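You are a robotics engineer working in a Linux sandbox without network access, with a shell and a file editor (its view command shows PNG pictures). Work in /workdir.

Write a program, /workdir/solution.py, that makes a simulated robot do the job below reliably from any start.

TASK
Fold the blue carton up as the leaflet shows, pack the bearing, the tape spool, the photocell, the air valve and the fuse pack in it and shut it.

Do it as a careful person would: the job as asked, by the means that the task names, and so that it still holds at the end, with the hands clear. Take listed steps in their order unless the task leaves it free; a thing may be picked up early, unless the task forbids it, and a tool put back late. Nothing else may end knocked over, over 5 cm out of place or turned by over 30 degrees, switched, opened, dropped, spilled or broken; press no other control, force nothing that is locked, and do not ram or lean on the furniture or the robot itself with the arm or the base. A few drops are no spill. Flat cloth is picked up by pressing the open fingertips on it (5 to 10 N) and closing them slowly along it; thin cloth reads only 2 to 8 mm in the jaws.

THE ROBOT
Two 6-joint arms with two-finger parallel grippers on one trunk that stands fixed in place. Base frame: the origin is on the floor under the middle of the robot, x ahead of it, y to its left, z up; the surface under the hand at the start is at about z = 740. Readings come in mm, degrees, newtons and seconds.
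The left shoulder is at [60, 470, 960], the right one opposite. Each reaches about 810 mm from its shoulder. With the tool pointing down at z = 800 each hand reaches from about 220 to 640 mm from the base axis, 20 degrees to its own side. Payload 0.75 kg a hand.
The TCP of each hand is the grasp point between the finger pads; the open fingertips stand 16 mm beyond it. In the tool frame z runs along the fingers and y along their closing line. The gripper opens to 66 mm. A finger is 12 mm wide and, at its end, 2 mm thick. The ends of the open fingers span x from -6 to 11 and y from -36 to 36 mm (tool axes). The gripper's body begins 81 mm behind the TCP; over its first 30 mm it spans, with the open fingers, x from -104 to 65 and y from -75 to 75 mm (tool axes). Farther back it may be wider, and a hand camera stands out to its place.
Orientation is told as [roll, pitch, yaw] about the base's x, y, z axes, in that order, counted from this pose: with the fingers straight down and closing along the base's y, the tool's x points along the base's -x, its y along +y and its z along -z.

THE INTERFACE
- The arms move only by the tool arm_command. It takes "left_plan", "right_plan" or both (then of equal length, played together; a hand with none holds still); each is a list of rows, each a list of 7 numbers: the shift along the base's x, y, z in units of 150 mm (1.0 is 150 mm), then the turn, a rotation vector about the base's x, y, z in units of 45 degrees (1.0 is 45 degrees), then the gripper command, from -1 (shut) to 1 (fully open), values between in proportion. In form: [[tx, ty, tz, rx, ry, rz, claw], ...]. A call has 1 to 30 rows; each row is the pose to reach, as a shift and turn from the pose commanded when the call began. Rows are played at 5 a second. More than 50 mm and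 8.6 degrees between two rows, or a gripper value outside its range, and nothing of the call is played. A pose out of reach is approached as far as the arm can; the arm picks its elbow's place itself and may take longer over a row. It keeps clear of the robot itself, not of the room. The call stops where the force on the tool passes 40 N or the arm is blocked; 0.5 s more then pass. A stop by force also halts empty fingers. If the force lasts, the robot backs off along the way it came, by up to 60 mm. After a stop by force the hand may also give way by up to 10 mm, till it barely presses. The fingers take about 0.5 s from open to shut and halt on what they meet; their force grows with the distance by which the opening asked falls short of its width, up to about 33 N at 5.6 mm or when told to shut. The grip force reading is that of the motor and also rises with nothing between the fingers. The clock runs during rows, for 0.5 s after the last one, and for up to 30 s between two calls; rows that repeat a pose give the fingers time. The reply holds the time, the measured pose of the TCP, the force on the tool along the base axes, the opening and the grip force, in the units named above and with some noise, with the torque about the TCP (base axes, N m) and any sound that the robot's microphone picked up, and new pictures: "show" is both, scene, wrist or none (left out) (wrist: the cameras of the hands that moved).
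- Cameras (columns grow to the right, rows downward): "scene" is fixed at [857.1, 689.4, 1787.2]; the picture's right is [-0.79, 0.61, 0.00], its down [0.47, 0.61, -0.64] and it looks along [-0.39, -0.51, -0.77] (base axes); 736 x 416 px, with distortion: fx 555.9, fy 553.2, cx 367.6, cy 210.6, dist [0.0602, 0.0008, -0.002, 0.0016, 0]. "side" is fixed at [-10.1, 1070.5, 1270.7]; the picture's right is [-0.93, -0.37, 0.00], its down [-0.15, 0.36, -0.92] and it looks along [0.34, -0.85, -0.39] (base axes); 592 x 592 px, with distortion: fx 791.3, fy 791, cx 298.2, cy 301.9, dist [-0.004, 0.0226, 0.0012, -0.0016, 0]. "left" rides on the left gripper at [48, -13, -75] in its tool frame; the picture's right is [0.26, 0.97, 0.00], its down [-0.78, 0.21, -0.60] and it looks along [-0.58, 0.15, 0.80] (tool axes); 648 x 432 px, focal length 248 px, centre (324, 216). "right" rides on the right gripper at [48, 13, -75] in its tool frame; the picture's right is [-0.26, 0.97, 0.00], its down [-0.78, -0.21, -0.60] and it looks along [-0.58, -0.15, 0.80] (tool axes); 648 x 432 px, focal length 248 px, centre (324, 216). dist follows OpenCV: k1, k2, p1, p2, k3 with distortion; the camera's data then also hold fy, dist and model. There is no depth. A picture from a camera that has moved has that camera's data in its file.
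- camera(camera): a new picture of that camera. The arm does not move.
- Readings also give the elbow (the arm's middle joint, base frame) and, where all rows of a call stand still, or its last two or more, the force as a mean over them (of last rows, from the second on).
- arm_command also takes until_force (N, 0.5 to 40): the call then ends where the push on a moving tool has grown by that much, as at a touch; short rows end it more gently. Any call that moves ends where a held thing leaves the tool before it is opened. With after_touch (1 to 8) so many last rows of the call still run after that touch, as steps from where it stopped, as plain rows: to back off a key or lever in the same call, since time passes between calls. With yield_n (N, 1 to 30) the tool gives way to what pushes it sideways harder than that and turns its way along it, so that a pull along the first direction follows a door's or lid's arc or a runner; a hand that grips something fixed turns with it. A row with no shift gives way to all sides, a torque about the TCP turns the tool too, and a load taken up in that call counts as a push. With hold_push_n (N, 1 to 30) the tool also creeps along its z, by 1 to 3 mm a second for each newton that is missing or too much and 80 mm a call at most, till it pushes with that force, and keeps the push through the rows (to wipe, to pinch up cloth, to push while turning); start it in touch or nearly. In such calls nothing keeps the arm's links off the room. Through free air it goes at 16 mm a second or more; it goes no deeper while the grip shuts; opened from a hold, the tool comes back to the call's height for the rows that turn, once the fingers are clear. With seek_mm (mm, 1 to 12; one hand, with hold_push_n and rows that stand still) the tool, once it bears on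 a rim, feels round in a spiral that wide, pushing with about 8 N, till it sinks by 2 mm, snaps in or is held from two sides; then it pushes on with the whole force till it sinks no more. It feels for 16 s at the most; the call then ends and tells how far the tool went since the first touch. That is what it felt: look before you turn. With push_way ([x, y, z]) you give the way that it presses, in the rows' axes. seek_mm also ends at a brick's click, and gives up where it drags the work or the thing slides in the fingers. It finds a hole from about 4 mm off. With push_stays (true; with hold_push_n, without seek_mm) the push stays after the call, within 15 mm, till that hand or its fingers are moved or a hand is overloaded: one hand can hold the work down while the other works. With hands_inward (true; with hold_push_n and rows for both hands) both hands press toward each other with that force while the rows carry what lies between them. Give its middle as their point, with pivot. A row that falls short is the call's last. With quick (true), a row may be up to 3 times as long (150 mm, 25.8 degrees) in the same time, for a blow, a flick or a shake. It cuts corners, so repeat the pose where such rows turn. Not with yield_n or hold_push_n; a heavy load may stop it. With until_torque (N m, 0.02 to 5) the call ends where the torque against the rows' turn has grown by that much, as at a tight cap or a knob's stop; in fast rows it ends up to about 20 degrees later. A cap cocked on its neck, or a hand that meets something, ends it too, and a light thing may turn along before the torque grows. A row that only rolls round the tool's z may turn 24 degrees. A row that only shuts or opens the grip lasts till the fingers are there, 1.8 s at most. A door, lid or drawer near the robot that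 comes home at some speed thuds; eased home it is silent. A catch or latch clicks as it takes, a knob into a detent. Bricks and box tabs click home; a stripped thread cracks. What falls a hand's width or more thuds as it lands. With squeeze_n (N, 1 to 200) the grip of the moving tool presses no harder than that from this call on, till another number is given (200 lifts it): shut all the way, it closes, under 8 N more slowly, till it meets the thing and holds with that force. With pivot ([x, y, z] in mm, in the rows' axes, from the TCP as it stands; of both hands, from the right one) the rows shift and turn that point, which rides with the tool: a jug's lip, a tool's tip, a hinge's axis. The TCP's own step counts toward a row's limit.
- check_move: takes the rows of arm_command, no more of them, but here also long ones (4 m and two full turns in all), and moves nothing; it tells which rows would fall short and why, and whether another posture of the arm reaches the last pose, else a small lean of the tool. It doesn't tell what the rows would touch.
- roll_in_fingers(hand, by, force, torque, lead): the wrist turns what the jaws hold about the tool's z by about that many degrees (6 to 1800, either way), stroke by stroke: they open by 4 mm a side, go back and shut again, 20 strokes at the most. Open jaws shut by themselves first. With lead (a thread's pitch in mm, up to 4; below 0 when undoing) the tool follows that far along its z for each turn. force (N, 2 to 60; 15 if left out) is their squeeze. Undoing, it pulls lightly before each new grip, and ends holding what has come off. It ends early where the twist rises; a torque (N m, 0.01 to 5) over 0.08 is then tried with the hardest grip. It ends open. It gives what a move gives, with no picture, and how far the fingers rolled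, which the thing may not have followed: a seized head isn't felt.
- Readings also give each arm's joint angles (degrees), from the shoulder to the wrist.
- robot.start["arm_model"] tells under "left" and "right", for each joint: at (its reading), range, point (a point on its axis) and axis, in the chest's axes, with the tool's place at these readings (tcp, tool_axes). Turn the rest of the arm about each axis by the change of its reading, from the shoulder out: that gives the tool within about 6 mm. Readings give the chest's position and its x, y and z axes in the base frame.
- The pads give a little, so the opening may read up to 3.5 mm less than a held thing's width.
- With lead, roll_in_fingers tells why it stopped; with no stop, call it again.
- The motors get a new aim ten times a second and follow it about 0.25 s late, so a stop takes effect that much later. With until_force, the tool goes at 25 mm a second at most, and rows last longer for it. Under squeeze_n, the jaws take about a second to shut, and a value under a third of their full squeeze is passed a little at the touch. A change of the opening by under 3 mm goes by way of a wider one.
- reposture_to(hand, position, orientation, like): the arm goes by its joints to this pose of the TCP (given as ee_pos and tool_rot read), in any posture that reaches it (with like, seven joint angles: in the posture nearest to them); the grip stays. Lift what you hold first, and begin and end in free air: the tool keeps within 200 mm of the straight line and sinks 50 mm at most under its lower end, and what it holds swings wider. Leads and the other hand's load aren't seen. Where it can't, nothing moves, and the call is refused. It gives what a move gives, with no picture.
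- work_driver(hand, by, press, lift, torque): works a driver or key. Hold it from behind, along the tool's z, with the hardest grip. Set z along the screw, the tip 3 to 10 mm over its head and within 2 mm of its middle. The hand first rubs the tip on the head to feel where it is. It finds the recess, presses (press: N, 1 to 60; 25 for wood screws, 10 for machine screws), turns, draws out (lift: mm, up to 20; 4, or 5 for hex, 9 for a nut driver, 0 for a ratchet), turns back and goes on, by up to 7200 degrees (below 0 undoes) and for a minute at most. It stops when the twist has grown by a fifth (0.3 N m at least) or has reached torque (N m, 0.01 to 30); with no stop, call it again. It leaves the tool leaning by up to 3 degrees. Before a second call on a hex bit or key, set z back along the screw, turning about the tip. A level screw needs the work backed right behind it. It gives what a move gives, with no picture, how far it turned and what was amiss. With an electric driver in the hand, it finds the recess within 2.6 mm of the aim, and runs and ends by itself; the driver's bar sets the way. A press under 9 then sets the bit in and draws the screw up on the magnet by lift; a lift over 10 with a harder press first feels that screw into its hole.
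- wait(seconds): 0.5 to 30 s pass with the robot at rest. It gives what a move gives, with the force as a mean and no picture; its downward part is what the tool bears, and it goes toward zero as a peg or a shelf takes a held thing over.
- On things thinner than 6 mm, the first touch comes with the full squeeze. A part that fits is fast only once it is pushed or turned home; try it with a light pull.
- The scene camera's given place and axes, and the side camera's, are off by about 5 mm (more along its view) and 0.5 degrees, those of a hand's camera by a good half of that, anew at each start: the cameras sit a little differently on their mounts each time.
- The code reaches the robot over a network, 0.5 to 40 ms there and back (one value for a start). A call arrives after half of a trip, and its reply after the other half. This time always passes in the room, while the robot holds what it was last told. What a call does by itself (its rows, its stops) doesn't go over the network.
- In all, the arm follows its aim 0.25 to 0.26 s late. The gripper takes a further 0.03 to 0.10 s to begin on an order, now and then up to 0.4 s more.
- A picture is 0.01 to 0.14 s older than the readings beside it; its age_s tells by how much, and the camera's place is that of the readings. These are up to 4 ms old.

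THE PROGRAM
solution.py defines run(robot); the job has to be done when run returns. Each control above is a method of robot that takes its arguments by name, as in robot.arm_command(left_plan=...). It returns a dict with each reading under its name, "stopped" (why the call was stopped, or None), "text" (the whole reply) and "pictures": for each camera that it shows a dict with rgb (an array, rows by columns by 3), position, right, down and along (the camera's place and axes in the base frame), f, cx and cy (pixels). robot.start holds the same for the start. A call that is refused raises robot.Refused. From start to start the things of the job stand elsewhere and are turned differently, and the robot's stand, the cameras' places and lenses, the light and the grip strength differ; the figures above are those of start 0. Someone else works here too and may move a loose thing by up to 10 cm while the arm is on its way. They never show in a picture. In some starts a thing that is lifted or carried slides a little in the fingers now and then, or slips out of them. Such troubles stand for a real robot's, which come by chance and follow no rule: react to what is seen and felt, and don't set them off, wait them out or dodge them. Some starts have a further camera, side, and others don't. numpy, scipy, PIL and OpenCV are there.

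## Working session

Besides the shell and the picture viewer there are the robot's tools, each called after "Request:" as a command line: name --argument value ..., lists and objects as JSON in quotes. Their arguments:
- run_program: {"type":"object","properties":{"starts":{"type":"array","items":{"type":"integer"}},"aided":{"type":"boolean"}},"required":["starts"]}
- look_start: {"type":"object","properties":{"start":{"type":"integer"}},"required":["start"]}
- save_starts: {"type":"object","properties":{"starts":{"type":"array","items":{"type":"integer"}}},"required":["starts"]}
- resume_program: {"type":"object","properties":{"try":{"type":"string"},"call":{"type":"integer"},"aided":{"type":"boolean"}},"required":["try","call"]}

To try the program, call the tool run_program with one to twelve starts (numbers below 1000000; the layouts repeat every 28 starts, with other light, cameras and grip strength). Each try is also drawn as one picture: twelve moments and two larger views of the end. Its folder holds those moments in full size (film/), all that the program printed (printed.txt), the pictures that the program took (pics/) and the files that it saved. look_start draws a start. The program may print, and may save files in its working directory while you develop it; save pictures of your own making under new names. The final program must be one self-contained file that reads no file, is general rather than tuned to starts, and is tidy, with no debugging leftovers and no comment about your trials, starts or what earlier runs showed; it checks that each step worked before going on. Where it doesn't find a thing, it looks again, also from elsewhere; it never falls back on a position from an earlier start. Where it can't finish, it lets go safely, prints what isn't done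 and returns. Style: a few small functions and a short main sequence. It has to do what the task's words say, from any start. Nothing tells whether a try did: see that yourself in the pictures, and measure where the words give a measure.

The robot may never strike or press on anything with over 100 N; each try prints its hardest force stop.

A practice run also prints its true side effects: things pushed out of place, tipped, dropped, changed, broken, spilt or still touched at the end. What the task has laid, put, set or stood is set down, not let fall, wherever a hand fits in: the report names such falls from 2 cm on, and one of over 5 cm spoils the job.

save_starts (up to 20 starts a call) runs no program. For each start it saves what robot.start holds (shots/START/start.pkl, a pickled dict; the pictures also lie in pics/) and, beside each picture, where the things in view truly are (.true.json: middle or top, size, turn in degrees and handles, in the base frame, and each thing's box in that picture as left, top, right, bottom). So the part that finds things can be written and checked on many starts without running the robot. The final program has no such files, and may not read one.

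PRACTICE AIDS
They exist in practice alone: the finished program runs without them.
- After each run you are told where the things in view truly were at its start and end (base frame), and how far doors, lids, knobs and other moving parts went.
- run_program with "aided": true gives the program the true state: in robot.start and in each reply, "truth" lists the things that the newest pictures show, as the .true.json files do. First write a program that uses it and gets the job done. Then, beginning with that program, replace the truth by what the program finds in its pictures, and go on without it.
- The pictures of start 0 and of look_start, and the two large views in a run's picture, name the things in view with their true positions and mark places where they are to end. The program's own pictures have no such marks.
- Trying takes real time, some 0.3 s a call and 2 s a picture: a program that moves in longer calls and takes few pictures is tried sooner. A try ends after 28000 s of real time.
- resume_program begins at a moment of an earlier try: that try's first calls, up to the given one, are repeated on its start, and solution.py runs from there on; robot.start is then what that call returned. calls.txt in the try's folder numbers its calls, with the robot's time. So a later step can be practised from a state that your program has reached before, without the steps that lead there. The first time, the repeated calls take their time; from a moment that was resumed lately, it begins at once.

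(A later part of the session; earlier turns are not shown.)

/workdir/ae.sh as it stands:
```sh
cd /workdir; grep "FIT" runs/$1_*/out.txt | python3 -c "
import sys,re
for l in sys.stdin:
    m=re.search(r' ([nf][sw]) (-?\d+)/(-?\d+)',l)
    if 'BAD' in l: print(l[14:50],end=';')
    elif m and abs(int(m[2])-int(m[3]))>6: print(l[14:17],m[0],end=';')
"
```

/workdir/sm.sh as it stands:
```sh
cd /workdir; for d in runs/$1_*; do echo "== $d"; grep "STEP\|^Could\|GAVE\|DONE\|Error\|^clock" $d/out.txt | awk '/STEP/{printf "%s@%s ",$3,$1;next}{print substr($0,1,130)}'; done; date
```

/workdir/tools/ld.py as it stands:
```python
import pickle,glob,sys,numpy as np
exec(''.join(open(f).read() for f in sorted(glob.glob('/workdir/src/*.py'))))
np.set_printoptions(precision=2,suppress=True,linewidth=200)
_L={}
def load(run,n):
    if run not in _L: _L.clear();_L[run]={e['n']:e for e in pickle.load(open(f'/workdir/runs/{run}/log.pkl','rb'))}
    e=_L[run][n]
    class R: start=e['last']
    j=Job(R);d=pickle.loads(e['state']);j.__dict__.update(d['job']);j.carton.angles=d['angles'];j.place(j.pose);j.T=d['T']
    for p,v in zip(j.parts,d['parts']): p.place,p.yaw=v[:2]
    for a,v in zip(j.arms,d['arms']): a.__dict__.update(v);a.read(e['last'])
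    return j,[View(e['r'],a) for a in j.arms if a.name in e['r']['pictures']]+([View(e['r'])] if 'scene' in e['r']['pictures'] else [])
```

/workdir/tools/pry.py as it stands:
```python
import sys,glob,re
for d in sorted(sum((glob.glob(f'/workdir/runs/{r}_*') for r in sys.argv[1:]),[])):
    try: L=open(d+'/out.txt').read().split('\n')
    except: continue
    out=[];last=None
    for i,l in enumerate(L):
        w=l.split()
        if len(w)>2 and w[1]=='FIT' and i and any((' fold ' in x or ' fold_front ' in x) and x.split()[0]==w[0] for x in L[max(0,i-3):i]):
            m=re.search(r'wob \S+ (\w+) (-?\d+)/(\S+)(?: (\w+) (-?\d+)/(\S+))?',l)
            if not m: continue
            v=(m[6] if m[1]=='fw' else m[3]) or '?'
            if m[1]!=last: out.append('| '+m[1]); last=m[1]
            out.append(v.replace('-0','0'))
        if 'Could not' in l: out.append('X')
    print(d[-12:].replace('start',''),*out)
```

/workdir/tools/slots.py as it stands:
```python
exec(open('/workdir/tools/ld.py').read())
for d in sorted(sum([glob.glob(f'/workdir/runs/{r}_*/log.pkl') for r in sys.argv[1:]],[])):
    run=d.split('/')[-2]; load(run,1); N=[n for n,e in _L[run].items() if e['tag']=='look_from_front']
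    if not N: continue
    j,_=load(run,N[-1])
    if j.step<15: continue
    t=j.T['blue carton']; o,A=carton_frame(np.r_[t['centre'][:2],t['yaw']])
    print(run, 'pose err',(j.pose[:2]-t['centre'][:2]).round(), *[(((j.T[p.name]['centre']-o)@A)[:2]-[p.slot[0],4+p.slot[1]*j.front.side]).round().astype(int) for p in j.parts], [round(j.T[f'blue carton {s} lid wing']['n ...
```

Request:
run_program --starts '[170,171,172,173,174,175]' --aided true

```text
start 170: the program ran to its end; ended at 752 s after 262 calls; force stops 0; side effects: none; picture: runs/104_start170/film.png
truly, at the start (base frame, mm): blue carton middle [472.0, -19.0, 741.0], turned 176.0 degrees; bearing middle [397.0, 380.0, 749.0], turned 101.0 degrees; blue carton inside top [472.0, -21.0, 743.0], turned 176.0 degrees; tape spool middle [360.0, 251.0, 749.0], turned -11.0 degrees; photocell middle [446.0, 300.0, 749.0], turned 140.0 degrees; air valve middle [291.0, -270.0, 750.0], turned 82.0 degrees; fuse pack middle [600.0, -373.0, 749.0], turned -105.0 degrees; blue carton right back ear middle [344.0, -115.0, 741.0], turned to 0.0 degrees (shut 90.0, open 0.0); blue carton right side middle [351.0, -10.0, 741.0], turned to 0.0 degrees (shut 90.0, open 0.0); blue carton right front ear middle [359.0, 97.0, 741.0], turned to -0.0 degrees (shut 90.0, open 0.0); blue carton right lid wing middle [347.0, -220.0, 741.0], turned to 0.0 degrees (shut 90.0, open 0.0); blue carton back wall middle [464.0, -124.0, 741.0], turned to -0.0 degrees (shut 90.0, open 0.0); blue carton inner wall middle [483.0, 141.0, 741.0], turned to 0.0 degrees (shut 90.0, open 0.0); blue carton wall top middle [481.0, 114.0, 741.0], turned to -0.0 degrees (shut 90.0, open 0.0); blue carton front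 wall middle [479.0, 87.0, 741.0], turned to -0.0 degrees (shut 90.0, open 0.0); blue carton lid middle [457.0, -225.0, 741.0], turned to 0.0 degrees (shut 90.0, open 0.0)
truly, at the end (base frame, mm): blue carton middle [404.0, 82.0, 741.0], turned -176.0 degrees; bearing middle [411.0, 104.0, 752.0], turned -61.0 degrees; blue carton inside top [404.0, 81.0, 743.0], turned -176.0 degrees; tape spool middle [461.0, 104.0, 752.0], turned -167.0 degrees; photocell middle [350.0, 108.0, 752.0], turned -86.0 degrees; air valve middle [445.0, 49.0, 753.0], turned -176.0 degrees; fuse pack middle [368.0, 44.0, 752.0], turned -177.0 degrees; blue carton wall top middle [398.0, 161.0, 789.0], turned to 93.6 degrees (shut 90.0, open 0.0); blue carton front wall middle [398.0, 164.0, 766.0], turned to 89.4 degrees (shut 90.0, open 0.0); blue carton inner wall middle [399.0, 157.0, 765.0], turned to 85.6 degrees (shut 90.0, open 0.0); blue carton lid flap middle [399.0, 153.0, 765.0], turned to 85.3 degrees (shut 90.0, open 0.0); blue carton right front ear middle [331.0, 156.0, 766.0], turned to 89.6 degrees (shut 90.0, open 0.0); blue carton left front ear middle [466.0, 165.0, 766.0], turned to 89.6 degrees (shut 90.0, open 0.0); blue carton lid middle [404.0, 75.0, 787.0], turned to 94.4 degrees (shut 90.0, open 0.0); blue carton right side middle [307.0, 76.0, 766.0], turned to 89.6 degrees (shut 90.0, open 0.0); blue carton right lid wing middle [312.0, 72.0, 768.0], turned to 88.6 degrees (shut 90.0, open 0.0)
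truly, parts that move: blue carton right back ear turns from 90 (shut) to 0 (open) degrees: 0 at the start, -78.7 to 172 on the way, 90.3 at the end; blue carton right side turns from 90 (shut) to 0 (open) degrees: 0 at the start, 0 to 161.1 on the way, 89.6 at the end; blue carton right front ear turns from 90 (shut) to 0 (open) degrees: -0 at the start, -78.8 to 170 on the way, 89.6 at the end; blue carton right lid wing turns from 90 (shut) to 0 (open) degrees: 0 at the start, 0 to 172 on the way, 88.6 at the end; blue carton back wall turns from 90 (shut) to 0 (open) degrees: -0 at the start, -2.3 to 90.6 on the way, 88.8 at the end; blue carton inner wall turns from 90 (shut) to 0 (open) degrees: 0 at the start, 0 to 109.6 on the way, 85.6 at the end; blue carton wall top turns from 90 (shut) to 0 (open) degrees: -0 at the start, -0 to 94.8 on the way, 93.6 at the end; blue carton front wall turns from 90 (shut) to 0 (open) degrees: -0 at the start, -0.1 to 90.3 on the way, 89.4 at the end

start 171: the program ran to its end; ended at 661 s after 227 calls; force stops 0; side effects: none; picture: runs/104_start171/film.png
truly, at the start (base frame, mm): blue carton middle [396.0, 20.0, 741.0], turned 173.0 degrees; bearing middle [374.0, 360.0, 749.0], turned -137.0 degrees; blue carton inside top [396.0, 19.0, 743.0], turned 173.0 degrees; tape spool middle [529.0, 282.0, 749.0], turned 66.0 degrees; photocell middle [266.0, 235.0, 749.0], turned -103.0 degrees; air valve middle [468.0, -368.0, 750.0], turned -5.0 degrees; fuse pack middle [299.0, -407.0, 749.0], turned -82.0 degrees; blue carton inner wall middle [417.0, 179.0, 741.0], turned to 0.0 degrees (shut 90.0, open 0.0); blue carton wall top middle [414.0, 152.0, 741.0], turned to -0.0 degrees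 (shut 90.0, open 0.0); blue carton front wall middle [410.0, 125.0, 741.0], turned to -0.0 degrees (shut 90.0, open 0.0); blue carton right front ear middle [291.0, 142.0, 741.0], turned to -0.0 degrees (shut 90.0, open 0.0); blue carton back wall middle [383.0, -85.0, 741.0], turned to -0.0 degrees (shut 90.0, open 0.0); blue carton lid middle [370.0, -184.0, 741.0], turned to 0.0 degrees (shut 90.0, open 0.0); blue carton right lid wing middle [260.0, -173.0, 741.0], turned to 0.0 degrees (shut 90.0, open 0.0); blue carton right back ear middle [263.0, -68.0, 741.0], turned to 0.0 degrees (shut 90.0, open 0.0); blue carton left front ear middle [530.0, 111.0, 741.0], turned to -0.0 degrees (shut 90.0, open 0.0)
truly, at the end (base frame, mm): blue carton middle [393.0, 75.0, 741.0], turned -178.0 degrees; bearing middle [394.0, 95.0, 752.0], turned 63.0 degrees; blue carton inside top [393.0, 73.0, 743.0], turned -178.0 degrees; tape spool middle [449.0, 93.0, 752.0], turned 75.0 degrees; photocell middle [336.0, 106.0, 752.0], turned 91.0 degrees; air valve middle [434.0, 39.0, 753.0], turned -180.0 degrees; fuse pack middle [354.0, 38.0, 752.0], turned 1.0 degrees; blue carton wall top middle [390.0, 153.0, 789.0], turned to 94.0 degrees (shut 90.0, open 0.0); blue carton front wall middle [390.0, 156.0, 766.0], turned to 89.4 degrees (shut 90.0, open 0.0); blue carton inner wall middle [391.0, 149.0, 765.0], turned to 85.1 degrees (shut 90.0, open 0.0); blue carton lid flap middle [391.0, 145.0, 763.0], turned to 84.7 degrees (shut 90.0, open 0.0); blue carton right front ear middle [323.0, 151.0, 766.0], turned to 89.6 degrees (shut 90.0, open 0.0); blue carton left front ear middle [458.0, 155.0, 766.0], turned to 89.6 degrees (shut 90.0, open 0.0); blue carton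 lid middle [393.0, 68.0, 786.0], turned to 94.9 degrees (shut 90.0, open 0.0); blue carton right side middle [296.0, 72.0, 766.0], turned to 89.7 degrees (shut 90.0, open 0.0); blue carton right lid wing middle [301.0, 67.0, 768.0], turned to 89.3 degrees (shut 90.0, open 0.0)
truly, parts that move: blue carton inner wall turns from 90 (shut) to 0 (open) degrees: 0 at the start, 0 to 110.7 on the way, 85.1 at the end; blue carton wall top turns from 90 (shut) to 0 (open) degrees: -0 at the start, -0.1 to 95 on the way, 94 at the end; blue carton front wall turns from 90 (shut) to 0 (open) degrees: -0 at the start, -0.1 to 90.4 on the way, 89.4 at the end; blue carton right front ear turns from 90 (shut) to 0 (open) degrees: -0 at the start, -78.9 to 169.6 on the way, 89.6 at the end; blue carton back wall turns from 90 (shut) to 0 (open) degrees: -0 at the start, -2.2 to 90.6 on the way, 87.9 at the end; blue carton lid turns from 90 (shut) to 0 (open) degrees: 0 at the start, -0.5 to 94.9 on the way, 94.9 at the end; blue carton right lid wing turns from 90 (shut) to 0 (open) degrees: 0 at the start, 0 to 172 on the way, 89.3 at the end; blue carton right back ear turns from 90 (shut) to 0 (open) degrees: 0 at the start, -77.8 to 172 on the way, 90.1 at the end

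start 172: the program ran to its end; ended at 767 s after 258 calls; force stops 0; side effects: none; picture: runs/104_start172/film.png
truly, at the start (base frame, mm): blue carton middle [401.0, 98.0, 741.0], turned 163.0 degrees; bearing middle [708.0, 278.0, 749.0], turned -125.0 degrees; blue carton inside top [400.0, 96.0, 743.0], turned 163.0 degrees; tape spool middle [293.0, 454.0, 749.0], turned -105.0 degrees; photocell middle [346.0, 334.0, 749.0], turned -14.0 degrees; air valve middle [329.0, -355.0, 750.0], turned -23.0 degrees; fuse pack middle [429.0, -330.0, 749.0], turned 23.0 degrees; blue carton inner wall middle [448.0, 251.0, 741.0], turned to 0.0 degrees (shut 90.0, open 0.0); blue carton wall top middle [440.0, 225.0, 741.0], turned to -0.0 degrees (shut 90.0, open 0.0); blue carton front wall middle [432.0, 199.0, 741.0], turned to -0.0 degrees (shut 90.0, open 0.0); blue carton right front ear middle [317.0, 236.0, 741.0], turned to -0.0 degrees (shut 90.0, open 0.0); blue carton right lid wing middle [233.0, -69.0, 741.0], turned to 0.0 degrees (shut 90.0, open 0.0); blue carton right back ear middle [254.0, 33.0, 741.0], turned to 0.0 degrees (shut 90.0, open 0.0); blue carton lid middle [339.0, -99.0, 741.0], turned to 0.0 degrees (shut 90.0, open 0.0); blue carton back wall middle [369.0, -3.0, 741.0], turned to -0.0 degrees (shut 90.0, open 0.0); blue carton left front ear middle [548.0, 164.0, 741.0], turned to -0.0 degrees (shut 90.0, open 0.0)
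truly, at the end (base frame, mm): blue carton middle [399.0, 80.0, 741.0], turned -177.0 degrees; blue carton inside top [399.0, 79.0, 743.0], turned -177.0 degrees; tape spool middle [454.0, 104.0, 752.0], turned 67.0 degrees; photocell middle [343.0, 113.0, 752.0], turned 93.0 degrees; air valve middle [441.0, 44.0, 753.0], turned -176.0 degrees; fuse pack middle [359.0, 43.0, 752.0], turned -176.0 degrees; blue carton wall top middle [395.0, 159.0, 789.0], turned to 93.2 degrees (shut 90.0, open 0.0); blue carton front wall middle [394.0, 162.0, 766.0], turned to 89.4 degrees (shut 90.0, open 0.0); blue carton inner wall middle [395.0, 155.0, 766.0], turned to 85.9 degrees (shut 90.0, open 0.0); blue carton lid flap middle [395.0, 150.0, 763.0], turned to 84.7 degrees (shut 90.0, open 0.0); blue carton right front ear middle [327.0, 155.0, 766.0], turned to 89.6 degrees (shut 90.0, open 0.0); blue carton left front ear middle [462.0, 163.0, 766.0], turned to 89.6 degrees (shut 90.0, open 0.0); blue carton lid middle [400.0, 73.0, 786.0], turned to 94.9 degrees (shut 90.0, open 0.0); blue carton right side middle [303.0, 75.0, 766.0], turned to 89.7 degrees (shut 90.0, open 0.0); blue carton right lid wing middle [307.0, 70.0, 768.0], turned to 89.2 degrees (shut 90.0, open 0.0); blue carton left side middle [496.0, 86.0, 766.0], turned to 89.8 degrees (shut 90.0, open 0.0)
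truly, parts that move: blue carton inner wall turns from 90 (shut) to 0 (open) degrees: 0 at the start, 0 to 101 on the way, 85.9 at the end; blue carton wall top turns from 90 (shut) to 0 (open) degrees: -0 at the start, -0.1 to 95.5 on the way, 93.2 at the end; blue carton front wall turns from 90 (shut) to 0 (open) degrees: -0 at the start, -0 to 90.6 on the way, 89.4 at the end; blue carton right front ear turns from 90 (shut) to 0 (open) degrees: -0 at the start, -78.1 to 169.3 on the way, 89.6 at the end; blue carton right lid wing turns from 90 (shut) to 0 (open) degrees: 0 at the start, 0 to 172 on the way, 89.2 at the end; blue carton right back ear turns from 90 (shut) to 0 (open) degrees: 0 at the start, -78 to 172 on the way, 89.4 at the end; blue carton lid turns from 90 (shut) to 0 (open) degrees: 0 at the start, -0.4 to 95 on the way, 94.9 at the end; blue carton back wall turns from 90 (shut) to 0 (open) degrees: -0 at the start, -2.4 to 90.6 on the way, 87.5 at the end

start 173: the program ran to its end; ended at 718 s after 241 calls; force stops 0; side effects: none; picture: runs/104_start173/film.png
truly, at the start (base frame, mm): blue carton middle [385.0, 78.0, 741.0], turned 147.0 degrees; bearing middle [342.0, 374.0, 749.0], turned -149.0 degrees; blue carton inside top [384.0, 77.0, 743.0], turned 147.0 degrees; tape spool middle [549.0, 392.0, 749.0], turned 70.0 degrees; photocell middle [337.0, 493.0, 749.0], turned 39.0 degrees; air valve middle [487.0, -238.0, 750.0], turned 108.0 degrees; fuse pack middle [607.0, -320.0, 749.0], turned 77.0 degrees; blue carton back wall middle [327.0, -10.0, 741.0], turned to -0.0 degrees (shut 90.0, open 0.0); blue carton right front ear middle [343.0, 234.0, 741.0], turned to -0.0 degrees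 (shut 90.0, open 0.0); blue carton left back ear middle [428.0, -76.0, 741.0], turned to 0.0 degrees (shut 90.0, open 0.0); blue carton lid middle [272.0, -94.0, 741.0], turned to 0.0 degrees (shut 90.0, open 0.0); blue carton left lid wing middle [363.0, -157.0, 741.0], turned to 0.0 degrees (shut 90.0, open 0.0); blue carton inner wall middle [473.0, 212.0, 741.0], turned to 0.0 degrees (shut 90.0, open 0.0); blue carton wall top middle [458.0, 190.0, 741.0], turned to -0.0 degrees (shut 90.0, open 0.0); blue carton left side middle [486.0, 12.0, 741.0], turned to 0.0 degrees (shut 90.0, open 0.0); blue carton front wall middle [443.0, 167.0, 741.0], turned to -0.0 degrees (shut 90.0, open 0.0)
truly, at the end (base frame, mm): blue carton middle [402.0, 83.0, 741.0], turned -175.0 degrees; bearing middle [404.0, 109.0, 752.0], turned 54.0 degrees; blue carton inside top [402.0, 81.0, 743.0], turned -175.0 degrees; tape spool middle [460.0, 109.0, 752.0], turned 67.0 degrees; photocell middle [350.0, 112.0, 752.0], turned 96.0 degrees; air valve middle [449.0, 47.0, 753.0], turned 4.0 degrees; fuse pack middle [369.0, 46.0, 752.0], turned 5.0 degrees; blue carton wall top middle [395.0, 161.0, 789.0], turned to 92.5 degrees (shut 90.0, open 0.0); blue carton front wall middle [395.0, 164.0, 766.0], turned to 89.4 degrees (shut 90.0, open 0.0); blue carton inner wall middle [395.0, 157.0, 766.0], turned to 86.7 degrees (shut 90.0, open 0.0); blue carton lid flap middle [396.0, 153.0, 763.0], turned to 84.7 degrees (shut 90.0, open 0.0); blue carton right front ear middle [328.0, 155.0, 765.0], turned to 89.6 degrees (shut 90.0, open 0.0); blue carton left front ear middle [462.0, 167.0, 766.0], turned to 89.6 degrees (shut 90.0, open 0.0); blue carton lid middle [402.0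, 76.0, 786.0], turned to 94.9 degrees (shut 90.0, open 0.0); blue carton right side middle [306.0, 74.0, 766.0], turned to 90.8 degrees (shut 90.0, open 0.0); blue carton right lid wing middle [310.0, 70.0, 768.0], turned to 89.2 degrees (shut 90.0, open 0.0)
truly, parts that move: blue carton back wall turns from 90 (shut) to 0 (open) degrees: -0 at the start, -2.3 to 90.6 on the way, 87.5 at the end; blue carton right front ear turns from 90 (shut) to 0 (open) degrees: -0 at the start, -78.7 to 169.5 on the way, 89.6 at the end; blue carton left back ear turns from 90 (shut) to 0 (open) degrees: 0 at the start, -53.7 to 172 on the way, 89.4 at the end; blue carton lid turns from 90 (shut) to 0 (open) degrees: 0 at the start, -0.4 to 95 on the way, 94.9 at the end; blue carton left lid wing turns from 90 (shut) to 0 (open) degrees: 0 at the start, 0 to 172 on the way, 90.2 at the end; blue carton inner wall turns from 90 (shut) to 0 (open) degrees: 0 at the start, 0 to 110 on the way, 86.7 at the end; blue carton wall top turns from 90 (shut) to 0 (open) degrees: -0 at the start, -0.1 to 94.9 on the way, 92.5 at the end; blue carton left side turns from 90 (shut) to 0 (open) degrees: 0 at the start, 0 to 155.7 on the way, 89.8 at the end

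start 174: the program ran to its end; ended at 798 s after 264 calls; force stops 0; side effects: none; picture: runs/104_start174/film.png
truly, at the start (base frame, mm): blue carton middle [440.0, 74.0, 741.0], turned -177.0 degrees; bearing middle [445.0, 426.0, 749.0], turned -77.0 degrees; blue carton inside top [440.0, 73.0, 743.0], turned -177.0 degrees; tape spool middle [325.0, 308.0, 749.0], turned -141.0 degrees; photocell middle [311.0, 440.0, 749.0], turned -172.0 degrees; air valve middle [408.0, -499.0, 750.0], turned -57.0 degrees; fuse pack middle [464.0, -383.0, 749.0], turned -149.0 degrees; blue carton wall top middle [434.0, 207.0, 741.0], turned to -0.0 degrees (shut 90.0, open 0.0); blue carton front wall middle [435.0, 180.0, 741.0], turned to -0.0 degrees (shut 90.0, open 0.0); blue carton inner wall middle [432.0, 234.0, 741.0], turned to 0.0 degrees (shut 90.0, open 0.0); blue carton right front ear middle [314.0, 176.0, 741.0], turned to -0.0 degrees (shut 90.0, open 0.0); blue carton right side middle [319.0, 69.0, 741.0], turned to 0.0 degrees (shut 90.0, open 0.0); blue carton right lid wing middle [339.0, -140.0, 741.0], turned to 0.0 degrees (shut 90.0, open 0.0); blue carton right back ear middle [324.0, -36.0, 741.0], turned to 0.0 degrees (shut 90.0, open 0.0); blue carton left front ear middle [555.0, 187.0, 741.0], turned to -0.0 degrees (shut 90.0, open 0.0); blue carton lid middle [449.0, -132.0, 741.0], turned to 0.0 degrees (shut 90.0, open 0.0)
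truly, at the end (base frame, mm): blue carton middle [413.0, 77.0, 741.0], turned -179.0 degrees; bearing middle [415.0, 102.0, 752.0], turned 108.0 degrees; blue carton inside top [413.0, 75.0, 743.0], turned -179.0 degrees; tape spool middle [474.0, 97.0, 752.0], turned 60.0 degrees; photocell middle [357.0, 104.0, 752.0], turned -91.0 degrees; air valve middle [454.0, 41.0, 753.0], turned -180.0 degrees; fuse pack middle [373.0, 41.0, 752.0], turned 1.0 degrees; blue carton wall top middle [412.0, 155.0, 789.0], turned to 93.4 degrees (shut 90.0, open 0.0); blue carton front wall middle [411.0, 159.0, 766.0], turned to 89.4 degrees (shut 90.0, open 0.0); blue carton inner wall middle [412.0, 152.0, 766.0], turned to 85.7 degrees (shut 90.0, open 0.0); blue carton lid flap middle [412.0, 147.0, 763.0], turned to 84.7 degrees (shut 90.0, open 0.0); blue carton right front ear middle [344.0, 154.0, 766.0], turned to 89.6 degrees (shut 90.0, open 0.0); blue carton left front ear middle [479.0, 157.0, 766.0], turned to 89.6 degrees (shut 90.0, open 0.0); blue carton lid middle [414.0, 70.0, 786.0], turned to 94.9 degrees (shut 90.0, open 0.0); blue carton right side middle [317.0, 75.0, 766.0], turned to 89.7 degrees (shut 90.0, open 0.0); blue carton right lid wing middle [321.0, 70.0, 768.0], turned to 88.9 degrees (shut 90.0, open 0.0)
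truly, parts that move: blue carton wall top turns from 90 (shut) to 0 (open) degrees: -0 at the start, -0 to 94.7 on the way, 93.4 at the end; blue carton front wall turns from 90 (shut) to 0 (open) degrees: -0 at the start, -0 to 90.4 on the way, 89.4 at the end; blue carton inner wall turns from 90 (shut) to 0 (open) degrees: 0 at the start, 0 to 109.3 on the way, 85.7 at the end; blue carton right front ear turns from 90 (shut) to 0 (open) degrees: -0 at the start, -78.4 to 169.8 on the way, 89.6 at the end; blue carton right side turns from 90 (shut) to 0 (open) degrees: 0 at the start, 0 to 161 on the way, 89.7 at the end; blue carton right lid wing turns from 90 (shut) to 0 (open) degrees: 0 at the start, 0 to 172 on the way, 88.9 at the end; blue carton right back ear turns from 90 (shut) to 0 (open) degrees: 0 at the start, -75.3 to 172 on the way, 89.4 at the end; blue carton left front ear turns from 90 (shut) to 0 (open) degrees: -0 at the start, -61.3 to 165.5 on the way, 89.6 at the end

start 175: the program ran to its end; ended at 711 s after 243 calls; force stops 0; side effects: none; picture: runs/104_start175/film.png
truly, at the start (base frame, mm): blue carton middle [405.0, 77.0, 741.0], turned 161.0 degrees; bearing middle [276.0, 414.0, 749.0], turned -132.0 degrees; blue carton inside top [404.0, 75.0, 743.0], turned 161.0 degrees; tape spool middle [662.0, 292.0, 749.0], turned -60.0 degrees; photocell middle [340.0, 316.0, 749.0], turned 9.0 degrees; air valve middle [319.0, -375.0, 750.0], turned 166.0 degrees; fuse pack middle [563.0, -306.0, 749.0], turned -47.0 degrees; blue carton inner wall middle [458.0, 228.0, 741.0], turned to 0.0 degrees (shut 90.0, open 0.0); blue carton wall top middle [449.0, 202.0, 741.0], turned to -0.0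 degrees (shut 90.0, open 0.0); blue carton right front ear middle [327.0, 218.0, 741.0], turned to -0.0 degrees (shut 90.0, open 0.0); blue carton front wall middle [440.0, 176.0, 741.0], turned to -0.0 degrees (shut 90.0, open 0.0); blue carton lid middle [337.0, -118.0, 741.0], turned to 0.0 degrees (shut 90.0, open 0.0); blue carton lid flap middle [305.0, -209.0, 741.0], turned to 0.0 degrees (shut 90.0, open 0.0); blue carton back wall middle [370.0, -23.0, 741.0], turned to -0.0 degrees (shut 90.0, open 0.0); blue carton right lid wing middle [231.0, -84.0, 741.0], turned to 0.0 degrees (shut 90.0, open 0.0); blue carton left lid wing middle [440.0, -158.0, 741.0], turned to 0.0 degrees (shut 90.0, open 0.0)
truly, at the end (base frame, mm): blue carton middle [400.0, 76.0, 741.0], turned -178.0 degrees; bearing middle [401.0, 98.0, 752.0], turned 62.0 degrees; blue carton inside top [400.0, 75.0, 743.0], turned -178.0 degrees; tape spool middle [457.0, 96.0, 752.0], turned -87.0 degrees; photocell middle [343.0, 109.0, 752.0], turned 93.0 degrees; air valve middle [440.0, 43.0, 753.0], turned 3.0 degrees; fuse pack middle [357.0, 39.0, 752.0], turned -178.0 degrees; blue carton wall top middle [397.0, 155.0, 789.0], turned to 94.4 degrees (shut 90.0, open 0.0); blue carton front wall middle [397.0, 158.0, 766.0], turned to 89.4 degrees (shut 90.0, open 0.0); blue carton inner wall middle [397.0, 151.0, 765.0], turned to 84.7 degrees (shut 90.0, open 0.0); blue carton lid flap middle [397.0, 147.0, 765.0], turned to 85.3 degrees (shut 90.0, open 0.0); blue carton right front ear middle [330.0, 152.0, 766.0], turned to 89.6 degrees (shut 90.0, open 0.0); blue carton left front ear middle [464.0, 157.0, 766.0], turned to 89.6 degrees (shut 90.0, open 0.0); blue carton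 lid middle [400.0, 69.0, 787.0], turned to 94.4 degrees (shut 90.0, open 0.0); blue carton right side middle [303.0, 73.0, 766.0], turned to 89.7 degrees (shut 90.0, open 0.0); blue carton right lid wing middle [308.0, 68.0, 768.0], turned to 89.6 degrees (shut 90.0, open 0.0)
truly, parts that move: blue carton inner wall turns from 90 (shut) to 0 (open) degrees: 0 at the start, 0 to 110.5 on the way, 84.7 at the end; blue carton wall top turns from 90 (shut) to 0 (open) degrees: -0 at the start, -0.1 to 95 on the way, 94.4 at the end; blue carton right front ear turns from 90 (shut) to 0 (open) degrees: -0 at the start, -78.9 to 169.1 on the way, 89.6 at the end; blue carton front wall turns from 90 (shut) to 0 (open) degrees: -0 at the start, -0.1 to 90.5 on the way, 89.4 at the end; blue carton lid turns from 90 (shut) to 0 (open) degrees: 0 at the start, -0.4 to 94.9 on the way, 94.4 at the end; blue carton lid flap turns from 90 (shut) to 0 (open) degrees: 0 at the start, 0 to 125.6 on the way, 85.3 at the end; blue carton back wall turns from 90 (shut) to 0 (open) degrees: -0 at the start, -2.5 to 90.6 on the way, 88.4 at the end; blue carton right lid wing turns from 90 (shut) to 0 (open) degrees: 0 at the start, 0 to 172 on the way, 89.6 at the end
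```

```bash
cd /workdir && sh sm.sh 104; python3 tools/pry.py 104; python3 tools/slots.py 104; sh ae.sh 104
```

```text
== runs/104_start170
0@0 1@14 2@18 3@60 4@69 5@79 6@97 7@100 8@131 9@151 10@156 11@168 12@180 Could not pack the photocell: the photocell is not in the carton
13@223 14@236 15@248 DONE
clock 752.1
== runs/104_start171
0@0 1@14 2@18 3@60 4@69 5@79 6@97 7@100 8@126 9@146 10@151 11@163 12@175 13@188 14@201 15@213 DONE
clock 661.0
== runs/104_start172
0@0 1@27 2@31 3@73 4@83 5@99 6@119 7@130 8@156 9@176 10@181 11@193 12@205 13@217 14@230 15@244 DONE
clock 766.8
== runs/104_start173
0@0 1@14 2@18 3@60 4@70 5@80 6@98 7@101 8@127 9@147 Could not fold the back wall up: the carton is not as it was expected
10@166 11@178 12@190 13@202 14@215 15@227 DONE
clock 718.1
== runs/104_start174
0@0 Could not clear room for the blank: the air valve is not to be seen
Could not clear room for the blank: the air valve is not to be seen
1@34 2@38 3@80 4@89 5@99 6@121 7@124 8@150 9@170 10@175 11@187 12@199 13@211 Could not pack the air valve: the air valve is not to be seen
14@237 15@250 DONE
clock 798.0
== runs/104_start175
0@0 1@26 2@30 3@72 4@81 5@91 6@113 7@116 8@142 9@162 10@167 11@179 12@191 13@203 14@216 15@229 DONE
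clock 711.4
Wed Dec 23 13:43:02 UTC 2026
104_170 | ns 0 14 92 | fs 0 19 89 | fw 0 5 | nw 0 7 34 90 | fw ? ? ? | l 0 14 8 X
104_171 | ns 0 15 92 | fs 0 19 90 | fw 0 5 | nw 0 13 90 | fw ? ? ? | l 0 0 8
104_172 | ns 0 18 92 | fs 0 19 89 | fw 0 9 | nw 0 12 90 | fw ? ? ? | l 0 0 8
104_173 | ns 0 17 92 | fs 0 20 89 | fw 0 9 | nw 0 12 90 | fw ? ? ? | l 0 14 8 X
104_174 X X | ns 0 10 93 | fs 0 18 89 | fw 0 5 7 | nw 0 12 90 | fw ? ? ? | l 0 12 8 X
104_175 | ns 0 14 93 | fs 0 19 89 | fw 0 5 7 | nw 0 12 91 | fw ? ? ? | l 0 0 8
104_start170 pose err [-1. -0.] [-14   3] [-5  2] [-5 -6] [ 1 -6] [-1 -4] [89, 90]
104_start171 pose err [6. 3.] [-7  2] [-4  2] [ -3 -11] [-2 -6] [-1 -6] [90, 90]
104_start172 pose err [1. 5.] [-10  -3] [-2  0] [ -3 -14] [ 0 -2] [ 3 -6] [90, 90]
104_start173 pose err [ 4. -0.] [-10  -3] [-7 -2] [ -9 -14] [-4 -2] [-3 -8] [90, 90]
104_start174 pose err [-6.  3.] [-8 -2] [-7  1] [-2 -5] [-1 -6] [ 0 -5] [90, 90]
104_start175 pose err [1. 3.] [-7  1] [-4  1] [ -2 -11] [ 1 -8] [ 4 -4] [90, 90]
172  fs 48/71;173/out.txt:152 FIT r BAD (62, 25) p;
```

```bash
cd /workdir && wc -l src/*.py && cat src/d_pack.py
```

```text
  275 src/a_arm.py
  283 src/b_see.py
   76 src/b_things.py
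   91 src/c_hands.py
  195 src/d_pack.py
  406 src/e_job.py
   25 src/f_main.py
 1351 total


class Packer(Hands):
    """Finds the things, and moves the parts."""

    def __init__(self, robot):
        super().__init__(robot)
        self.parts, self.surveys, self.covered_before = parts(), 0, {}

    def look_round(self):
        """Views of the table from several places of both hands, and from other places the next time."""
        views, extra, shift = [], self.carton.top()[2] / 2, np.array([[0, 0, 0], [20, 50, 0], [-10, 20, 20]])[self.surveys % 3]
        self.surveys += 1
        for arm in self.arms:
            self.repose(arm, np.array([390, 220 * arm.side, TABLE + 260]))
        for p, lean, facing in (([400, 230, 250], 0 * X, X), ([500, 290, 230], 12 * X, X),
                                ([370, 290, 230], -18 * X, X), ([420, 200, 170 + extra], -8 * X - 20 * Y, -Y),
                                ([350, 150, 160 + extra], 10 * X + 10 * Y, X - Y)):
            for arm in self.arms:
                mirror = np.array([1, arm.side, 1])
                self.use(arm, DOWN)
                arm.fly((p + shift) * mirror + TABLE * Z, tool_axes(lean * mirror, facing * mirror), OPEN)
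                arm.to()
            reply = self.play(free=True, show="wrist")
            views += [View(reply, arm) for arm in self.arms]
        return views

    def survey(self):
        """Find the carton and the parts afresh."""
        views = self.look_round()
        scene = View(self.robot.camera(camera="scene"))
        for i, arm in enumerate(self.arms):
            if arm.fingers is None:
                brightest = np.max([np.where(view.blue, 160, view.rgb.max(2)) for view in views[i::2]], 0)
                arm.fingers, arm.error[13:16] = brightest < 0.55 * np.percentile(brightest, 80), camera_shift(views[i], brightest)
        self.place(find_carton(self.carton, [scene] + [view.true() for view in views[4:8]]))
        self.doubt[38:41, 38:41] += np.diag([15, 15, 3]) ** 2
        self.measure(views)
        views.sort(key=lambda view: -view.blue.sum())
        if sum(self.fit(view, 0) for view in views) < 3:
            raise Failed("the carton is not to be seen")
        views, known = [scene] + [view.true() for view in views], [part for part in self.parts if part.packed]
        for part in self.parts:
            if not part.packed and part.find(views, known, (480, 0, TABLE), (300, 620)):
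                known.append(part)
        self.lost = False

    def let_go(self):
        """Put back what a hand still holds, and draw both hands back."""
        for arm in self.arms:
            arm.halt()
        for arm in self.arms:
            with contextlib.suppress(Failed, self.robot.Refused):
                if arm.picked_at and arm.width > 12:
                    p, R = arm.picked_at
                    self.hover(arm, self.local(p) + 60 * Z, R, 0, bow=0)
                    self.play()
                    arm.to(p)
                    self.play(until_force=12)
            with contextlib.suppress(Failed, self.robot.Refused):
                arm.picked_at, arm.gap = None, arm.width
                arm.to(gap=min(OPEN, arm.width + 10), rows=3)
                arm.by(-70 * arm.aim()[1][:, 2])
                self.rise(arm, max(120, self.carton.top()[2] + 20))
                self.play()
            arm.halt()

    def arm_for(self, part):
        return self.arms[int(part.where()[1] < 0)]

    def is_far(self, part):
        return np.linalg.norm(self.arm_for(part).outward(part.place)) > 590

    def spot(self, part):
        """Bring a hand over the part, wherever that lies by now, and return that arm."""
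        for _ in range(4):
            arm, place = self.arm_for(part), part.place
            facing = unit(arm.outward(place))
            if not part.round:
                facing = arc(X, Y, part.yaw) * np.sign(arc(X, Y, part.yaw) @ facing)
            R = tool_axes(arm.lean_for(place), facing)
            self.hover(arm, self.local(place - 70 * R[:, 2]), R)
            if not part.find([self.view(arm).true()], self.parts, place):
                break
            askew = 0 if part.round else abs(np.cross(facing, arc(X, Y, part.yaw))[2])
            if np.linalg.norm(part.place - place) < 8 and askew < 0.08:
                return arm
        raise Failed(f"the {part.name} is not to be seen")

    def lower(self, arm, p):
        """Bring the fingertips down to p, unless the hand comes to rest on something."""
        arm.to(p + 7 * Z, step=10)
        self.play()
        free = arm.tip()[2] < p[2] + 12
        arm.to(p if free else arm.tip())
        arm.to()
        return free

    def pick(self, arm, part, R):
        gap = min(OPEN, part.width + 18)
        low = 3.5 + abs(R[2, 1]) * gap / 2
        self.use(arm, R)
        arm.to(part.place + (low + 24) * Z, R, gap)
        if not self.lower(arm, part.place + low * Z):
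            raise Failed(f"the fingers do not get down beside the {part.name}")
        arm.to(gap=0, rows=3)
        self.play()
        arm.picked_at = arm.aim()
        self.check_grip(arm, part)
        return low

    def check_grip(self, arm, part):
        if arm.width < 12:
            raise Failed(f"the {part.name} is not in the fingers")

    def put(self, arm, p, R):
        """Set what the hand holds down at p, and draw the open hand back."""
        self.move(arm, p + 45 * Z)
        self.play()
        p = p + (arm.aim()[0] - arm.tip()) * [1, 1, 0] @ self.axes
        self.move(arm, p + 24 * Z)
        self.lower(arm, self.at(p))
        arm.picked_at = None
        arm.to(gap=min(OPEN, arm.width + 8))
        arm.to(rows=2)
        arm.to(self.at(p) - 75 * R[:, 2], step=15)
        arm.to(gap=OPEN, rows=2)

    def work_pose(self, forward=0):
        """Where both hands reach the carton, or so much toward its front from there."""
        return np.array([401, self.front.side * (10 + forward), 180 * round(self.pose[2] / 180)])

    def room(self, places):
        """How far places are from the blank on its way to the work pose, from where the raised lid hinders a hand,
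        and from where a hand lies low behind the flap."""
        card = np.insert(np.argwhere(self.carton.labels.T >= 0)[::50] - 350, 2, 0, 1)
        way = posed(card, np.linspace(self.pose, self.work_pose(), 6))
        return np.min([KDTree(points).query(places)[0] - 5 * i for i, points in enumerate(way)]
                      + [np.linalg.norm(places[..., :2] - self.work_pose(-back)[:2], axis=-1) - radius
                         for back, radius in ((158, 205), (375, 28))], 0)

    def set_aside(self, arm, part):
        """Move the part under this hand to the nearest free place that is easy to reach."""
        places = grid(range(330, 510, 15), arm.side * np.arange(250, 480, 15), [TABLE]).reshape(-1, 3)
        cost = np.linalg.norm(places - part.place, axis=1) + 2000 * (self.room(places) < part.length / 2 + 15)
        for other in self.parts:
            if other is not part:
                cost += 20 * np.maximum(0, 100 - np.linalg.norm(places - other.where(), axis=1))
        low = self.pick(arm, part, arm.aim()[1])
        swing = turn(-1.5 * arm.side * np.linalg.norm(arm.lean_for(part.place)) * Z)
        p, R = self.local(places[cost.argmin()] + low * Z), swing @ arm.aim()[1]
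        self.hover(arm, p + 45 * Z, R, 0, bow=0)
        self.put(arm, p, R)
        if not part.find([self.view(arm).true()], self.parts, self.at(p)):
            raise Failed(f"the {part.name} is not where it was put")

    def clear_room(self):
        for part in sorted(self.parts, key=lambda part: -self.room(part.where())):
            if self.room(part.place) < part.length / 2 or self.is_far(part):
                self.set_aside(self.spot(part), part)

    def carry_in(self, part):
        self.park(self.other(self.arm_for(part)))
        arm = self.spot(part)
        if self.is_far(part):
            self.set_aside(arm, part)
            arm = self.spot(part)
        x, y, yaw = part.slot
        p, facing = np.array([x, 4 + y * self.front.side, 6.5]), unit(-arm.aim()[1][:, 0] * [1, 1, 0])
        lean = np.interp(np.linalg.norm(arm.outward(self.at(p))), [560, 600, 655], [0, 16, 30])
        sense = 1 if np.linalg.norm(arm.outward(part.place)) > 440 + 1.3 * lean else -1
        self.pick(arm, part, tool_axes(sense * lean * facing, facing))
        facing = arc(-X, self.inward(arm), yaw)
        R = self.tool(lean * facing, sense * facing)
        self.hover(arm, p + 68 * Z, R, 0, bow=0)
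        self.play()
        self.look(self.other(arm))
        self.check_grip(arm, part)
        self.put(arm, p, R)
        self.play()
        part.place = self.at(p * [1, 1, 0])

    def pack(self, part):
        """Put the part in the tray. It is there once more of the floor is covered."""
        for _ in range(3):
            self.park(self.back)
            self.play(free=True)
            view = self.look_from_front(moved=4)
            floor = view.project(self.at(grid(range(-88, 89), range(-70, 71), [15])))
            covered = sample(~view.blue & ~view.arm.fingers, floor).sum()
            part.packed = covered > self.covered_before.setdefault(part.name, covered) + 500
            if part.packed:
                return
            self.carry_in(part)
        raise Failed(f"the {part.name} is not in the carton")
```

```bash
cd /workdir && cat src/b_things.py
```

```text
def hues(shades):
    """Colours on a scale on which hue counts for more than brightness, and glare not at all."""
    light = np.log(shades)
    grey = light.mean(2, keepdims=True)
    return cv2.GaussianBlur((3 * (light - grey) + 0.4 * np.minimum(grey, 0)).astype(np.float32), (0, 0), 0.6)


def likeness(image, stencil):
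    """At each place, the mean of how well the pattern and how well the colours match."""
    misfit = cv2.matchTemplate(image, stencil, cv2.TM_SQDIFF) / (stencil ** 2).sum()
    return (cv2.matchTemplate(image, stencil, cv2.TM_CCOEFF_NORMED) + 1 - misfit) / 2


class Part:
    """A part to pack. Its top is told by patches: x, radius or half sizes, and colour in percent of the table's."""

    def __init__(self, name, size, slot, *patches):
        self.name, self.slot, self.patches = name, np.array(slot, float), patches
        self.length, self.width, self.height = size
        self.round, self.place, self.yaw, self.packed = self.length == self.width, None, 0, False

    def where(self):
        if self.place is None:
            raise Failed(f"the {self.name} is not to be seen")
        return self.place

    def stencil(self, yaw, step, n):
        x, y = np.moveaxis(grid(*[range(-n * step - step // 2, n * step + step // 2 + 1)] * 2) @ turn(Z * yaw)[:2, :2], 2, 0)
        colours = np.full((*x.shape, 3), 85.0)
        for middle, half, colour in self.patches:
            if np.isscalar(half):
                colours[np.hypot(x - middle, y) < half] = colour
            else:
                colours[(abs(x - middle) < half[0]) & (abs(y) < half[1])] = colour
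        return hues(cv2.resize(colours / 100, (2 * n + 1,) * 2, interpolation=cv2.INTER_AREA))

    def scores(self, view, middle, half, step, yaws):
        """A grid of places about the middle, and how like the part the view is at each place and yaw."""
        n = int((self.length / 2 + 9) / step)
        places = grid(*(m + step * np.arange(-h // step - n, h // step + n) for m, h in zip(middle, half)), middle[2:])[:, :, 0]
        pixels = view.project(places + self.height * Z).astype(np.float32)
        top = hues(cv2.remap(view.shades, pixels, None, cv2.INTER_LINEAR, borderValue=(0.85, 0.85, 0.85)))
        scores = np.dstack([likeness(top, self.stencil(yaw, step, n)) for yaw in (yaws[:1] if self.round else yaws)])
        scores *= 0.6 + 0.4 * unit(view.position - places[n:-n, n:-n])[..., 2:]
        return places[n:-n, n:-n], scores

    def find(self, views, others, middle, half=(140, 140)):
        """Note the place and yaw, away from the other parts, at which the best few views agree on the part."""
        places, scores = zip(*(self.scores(view, middle, half, 3, range(0, 360, 20)) for view in views))
        near = np.array([maximum_filter(score.max(2), 7) + score.max(2) / 100 for score in scores])
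        support = np.sort(near, 0)[-3:].mean(0)
        for other in others:
            if other is not self and other.place is not None:
                support[np.linalg.norm(places[0] - other.place, axis=2) < 30] = 0
        i, j = np.unravel_index(support.argmax(), support.shape)
        best = near[:, i, j].argmax()
        yaw = 20 * maximum_filter(scores[best], (7, 7, 1))[i, j].argmax()
        places, scores = self.scores(views[best], places[0][i, j], (15, 15), 1, range(yaw - 16, yaw + 17, 2))
        i, j, k = np.unravel_index(scores.argmax(), scores.shape)
        self.score = scores.max()  # dev
        self.place, self.yaw = places[i, j] if scores.max() > 0.45 else None, yaw - 16 + 2 * k
        return self.place is not None


def parts():
    steel, black, port = (72, 76, 88), (33, 35, 42), (54, 49, 40)
    return [Part("bearing", (47, 47, 18), (5, -27, 0),
                 (0, 23.5, steel), (0, 18.5, (38, 42, 51)), (0, 13, steel), (0, 9, (28, 28, 28))),
            Part("tape spool", (54, 54, 18), (-54, -23, 14), (0, 27, (100, 36, 38)), (0, 12, (48, 40, 42))),
            Part("photocell", (72, 32, 19), (57, -27, 90),
                 (30, (6, 4), steel), (0, (24, 16), (118, 105, 32)), (0, (17, 7), (60, 61, 50))),
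            Part("air valve", (78, 26, 21), (-39, 38, 0),
                 (-14, (25, 13), (92, 97, 113)), (25, (14, 13), black), (-26, 6, port), (-4, 6, port)),
            Part("fuse pack", (60, 40, 19), (40, 36, 0), (0, (31, 20), (38, 70, 51)))]
```

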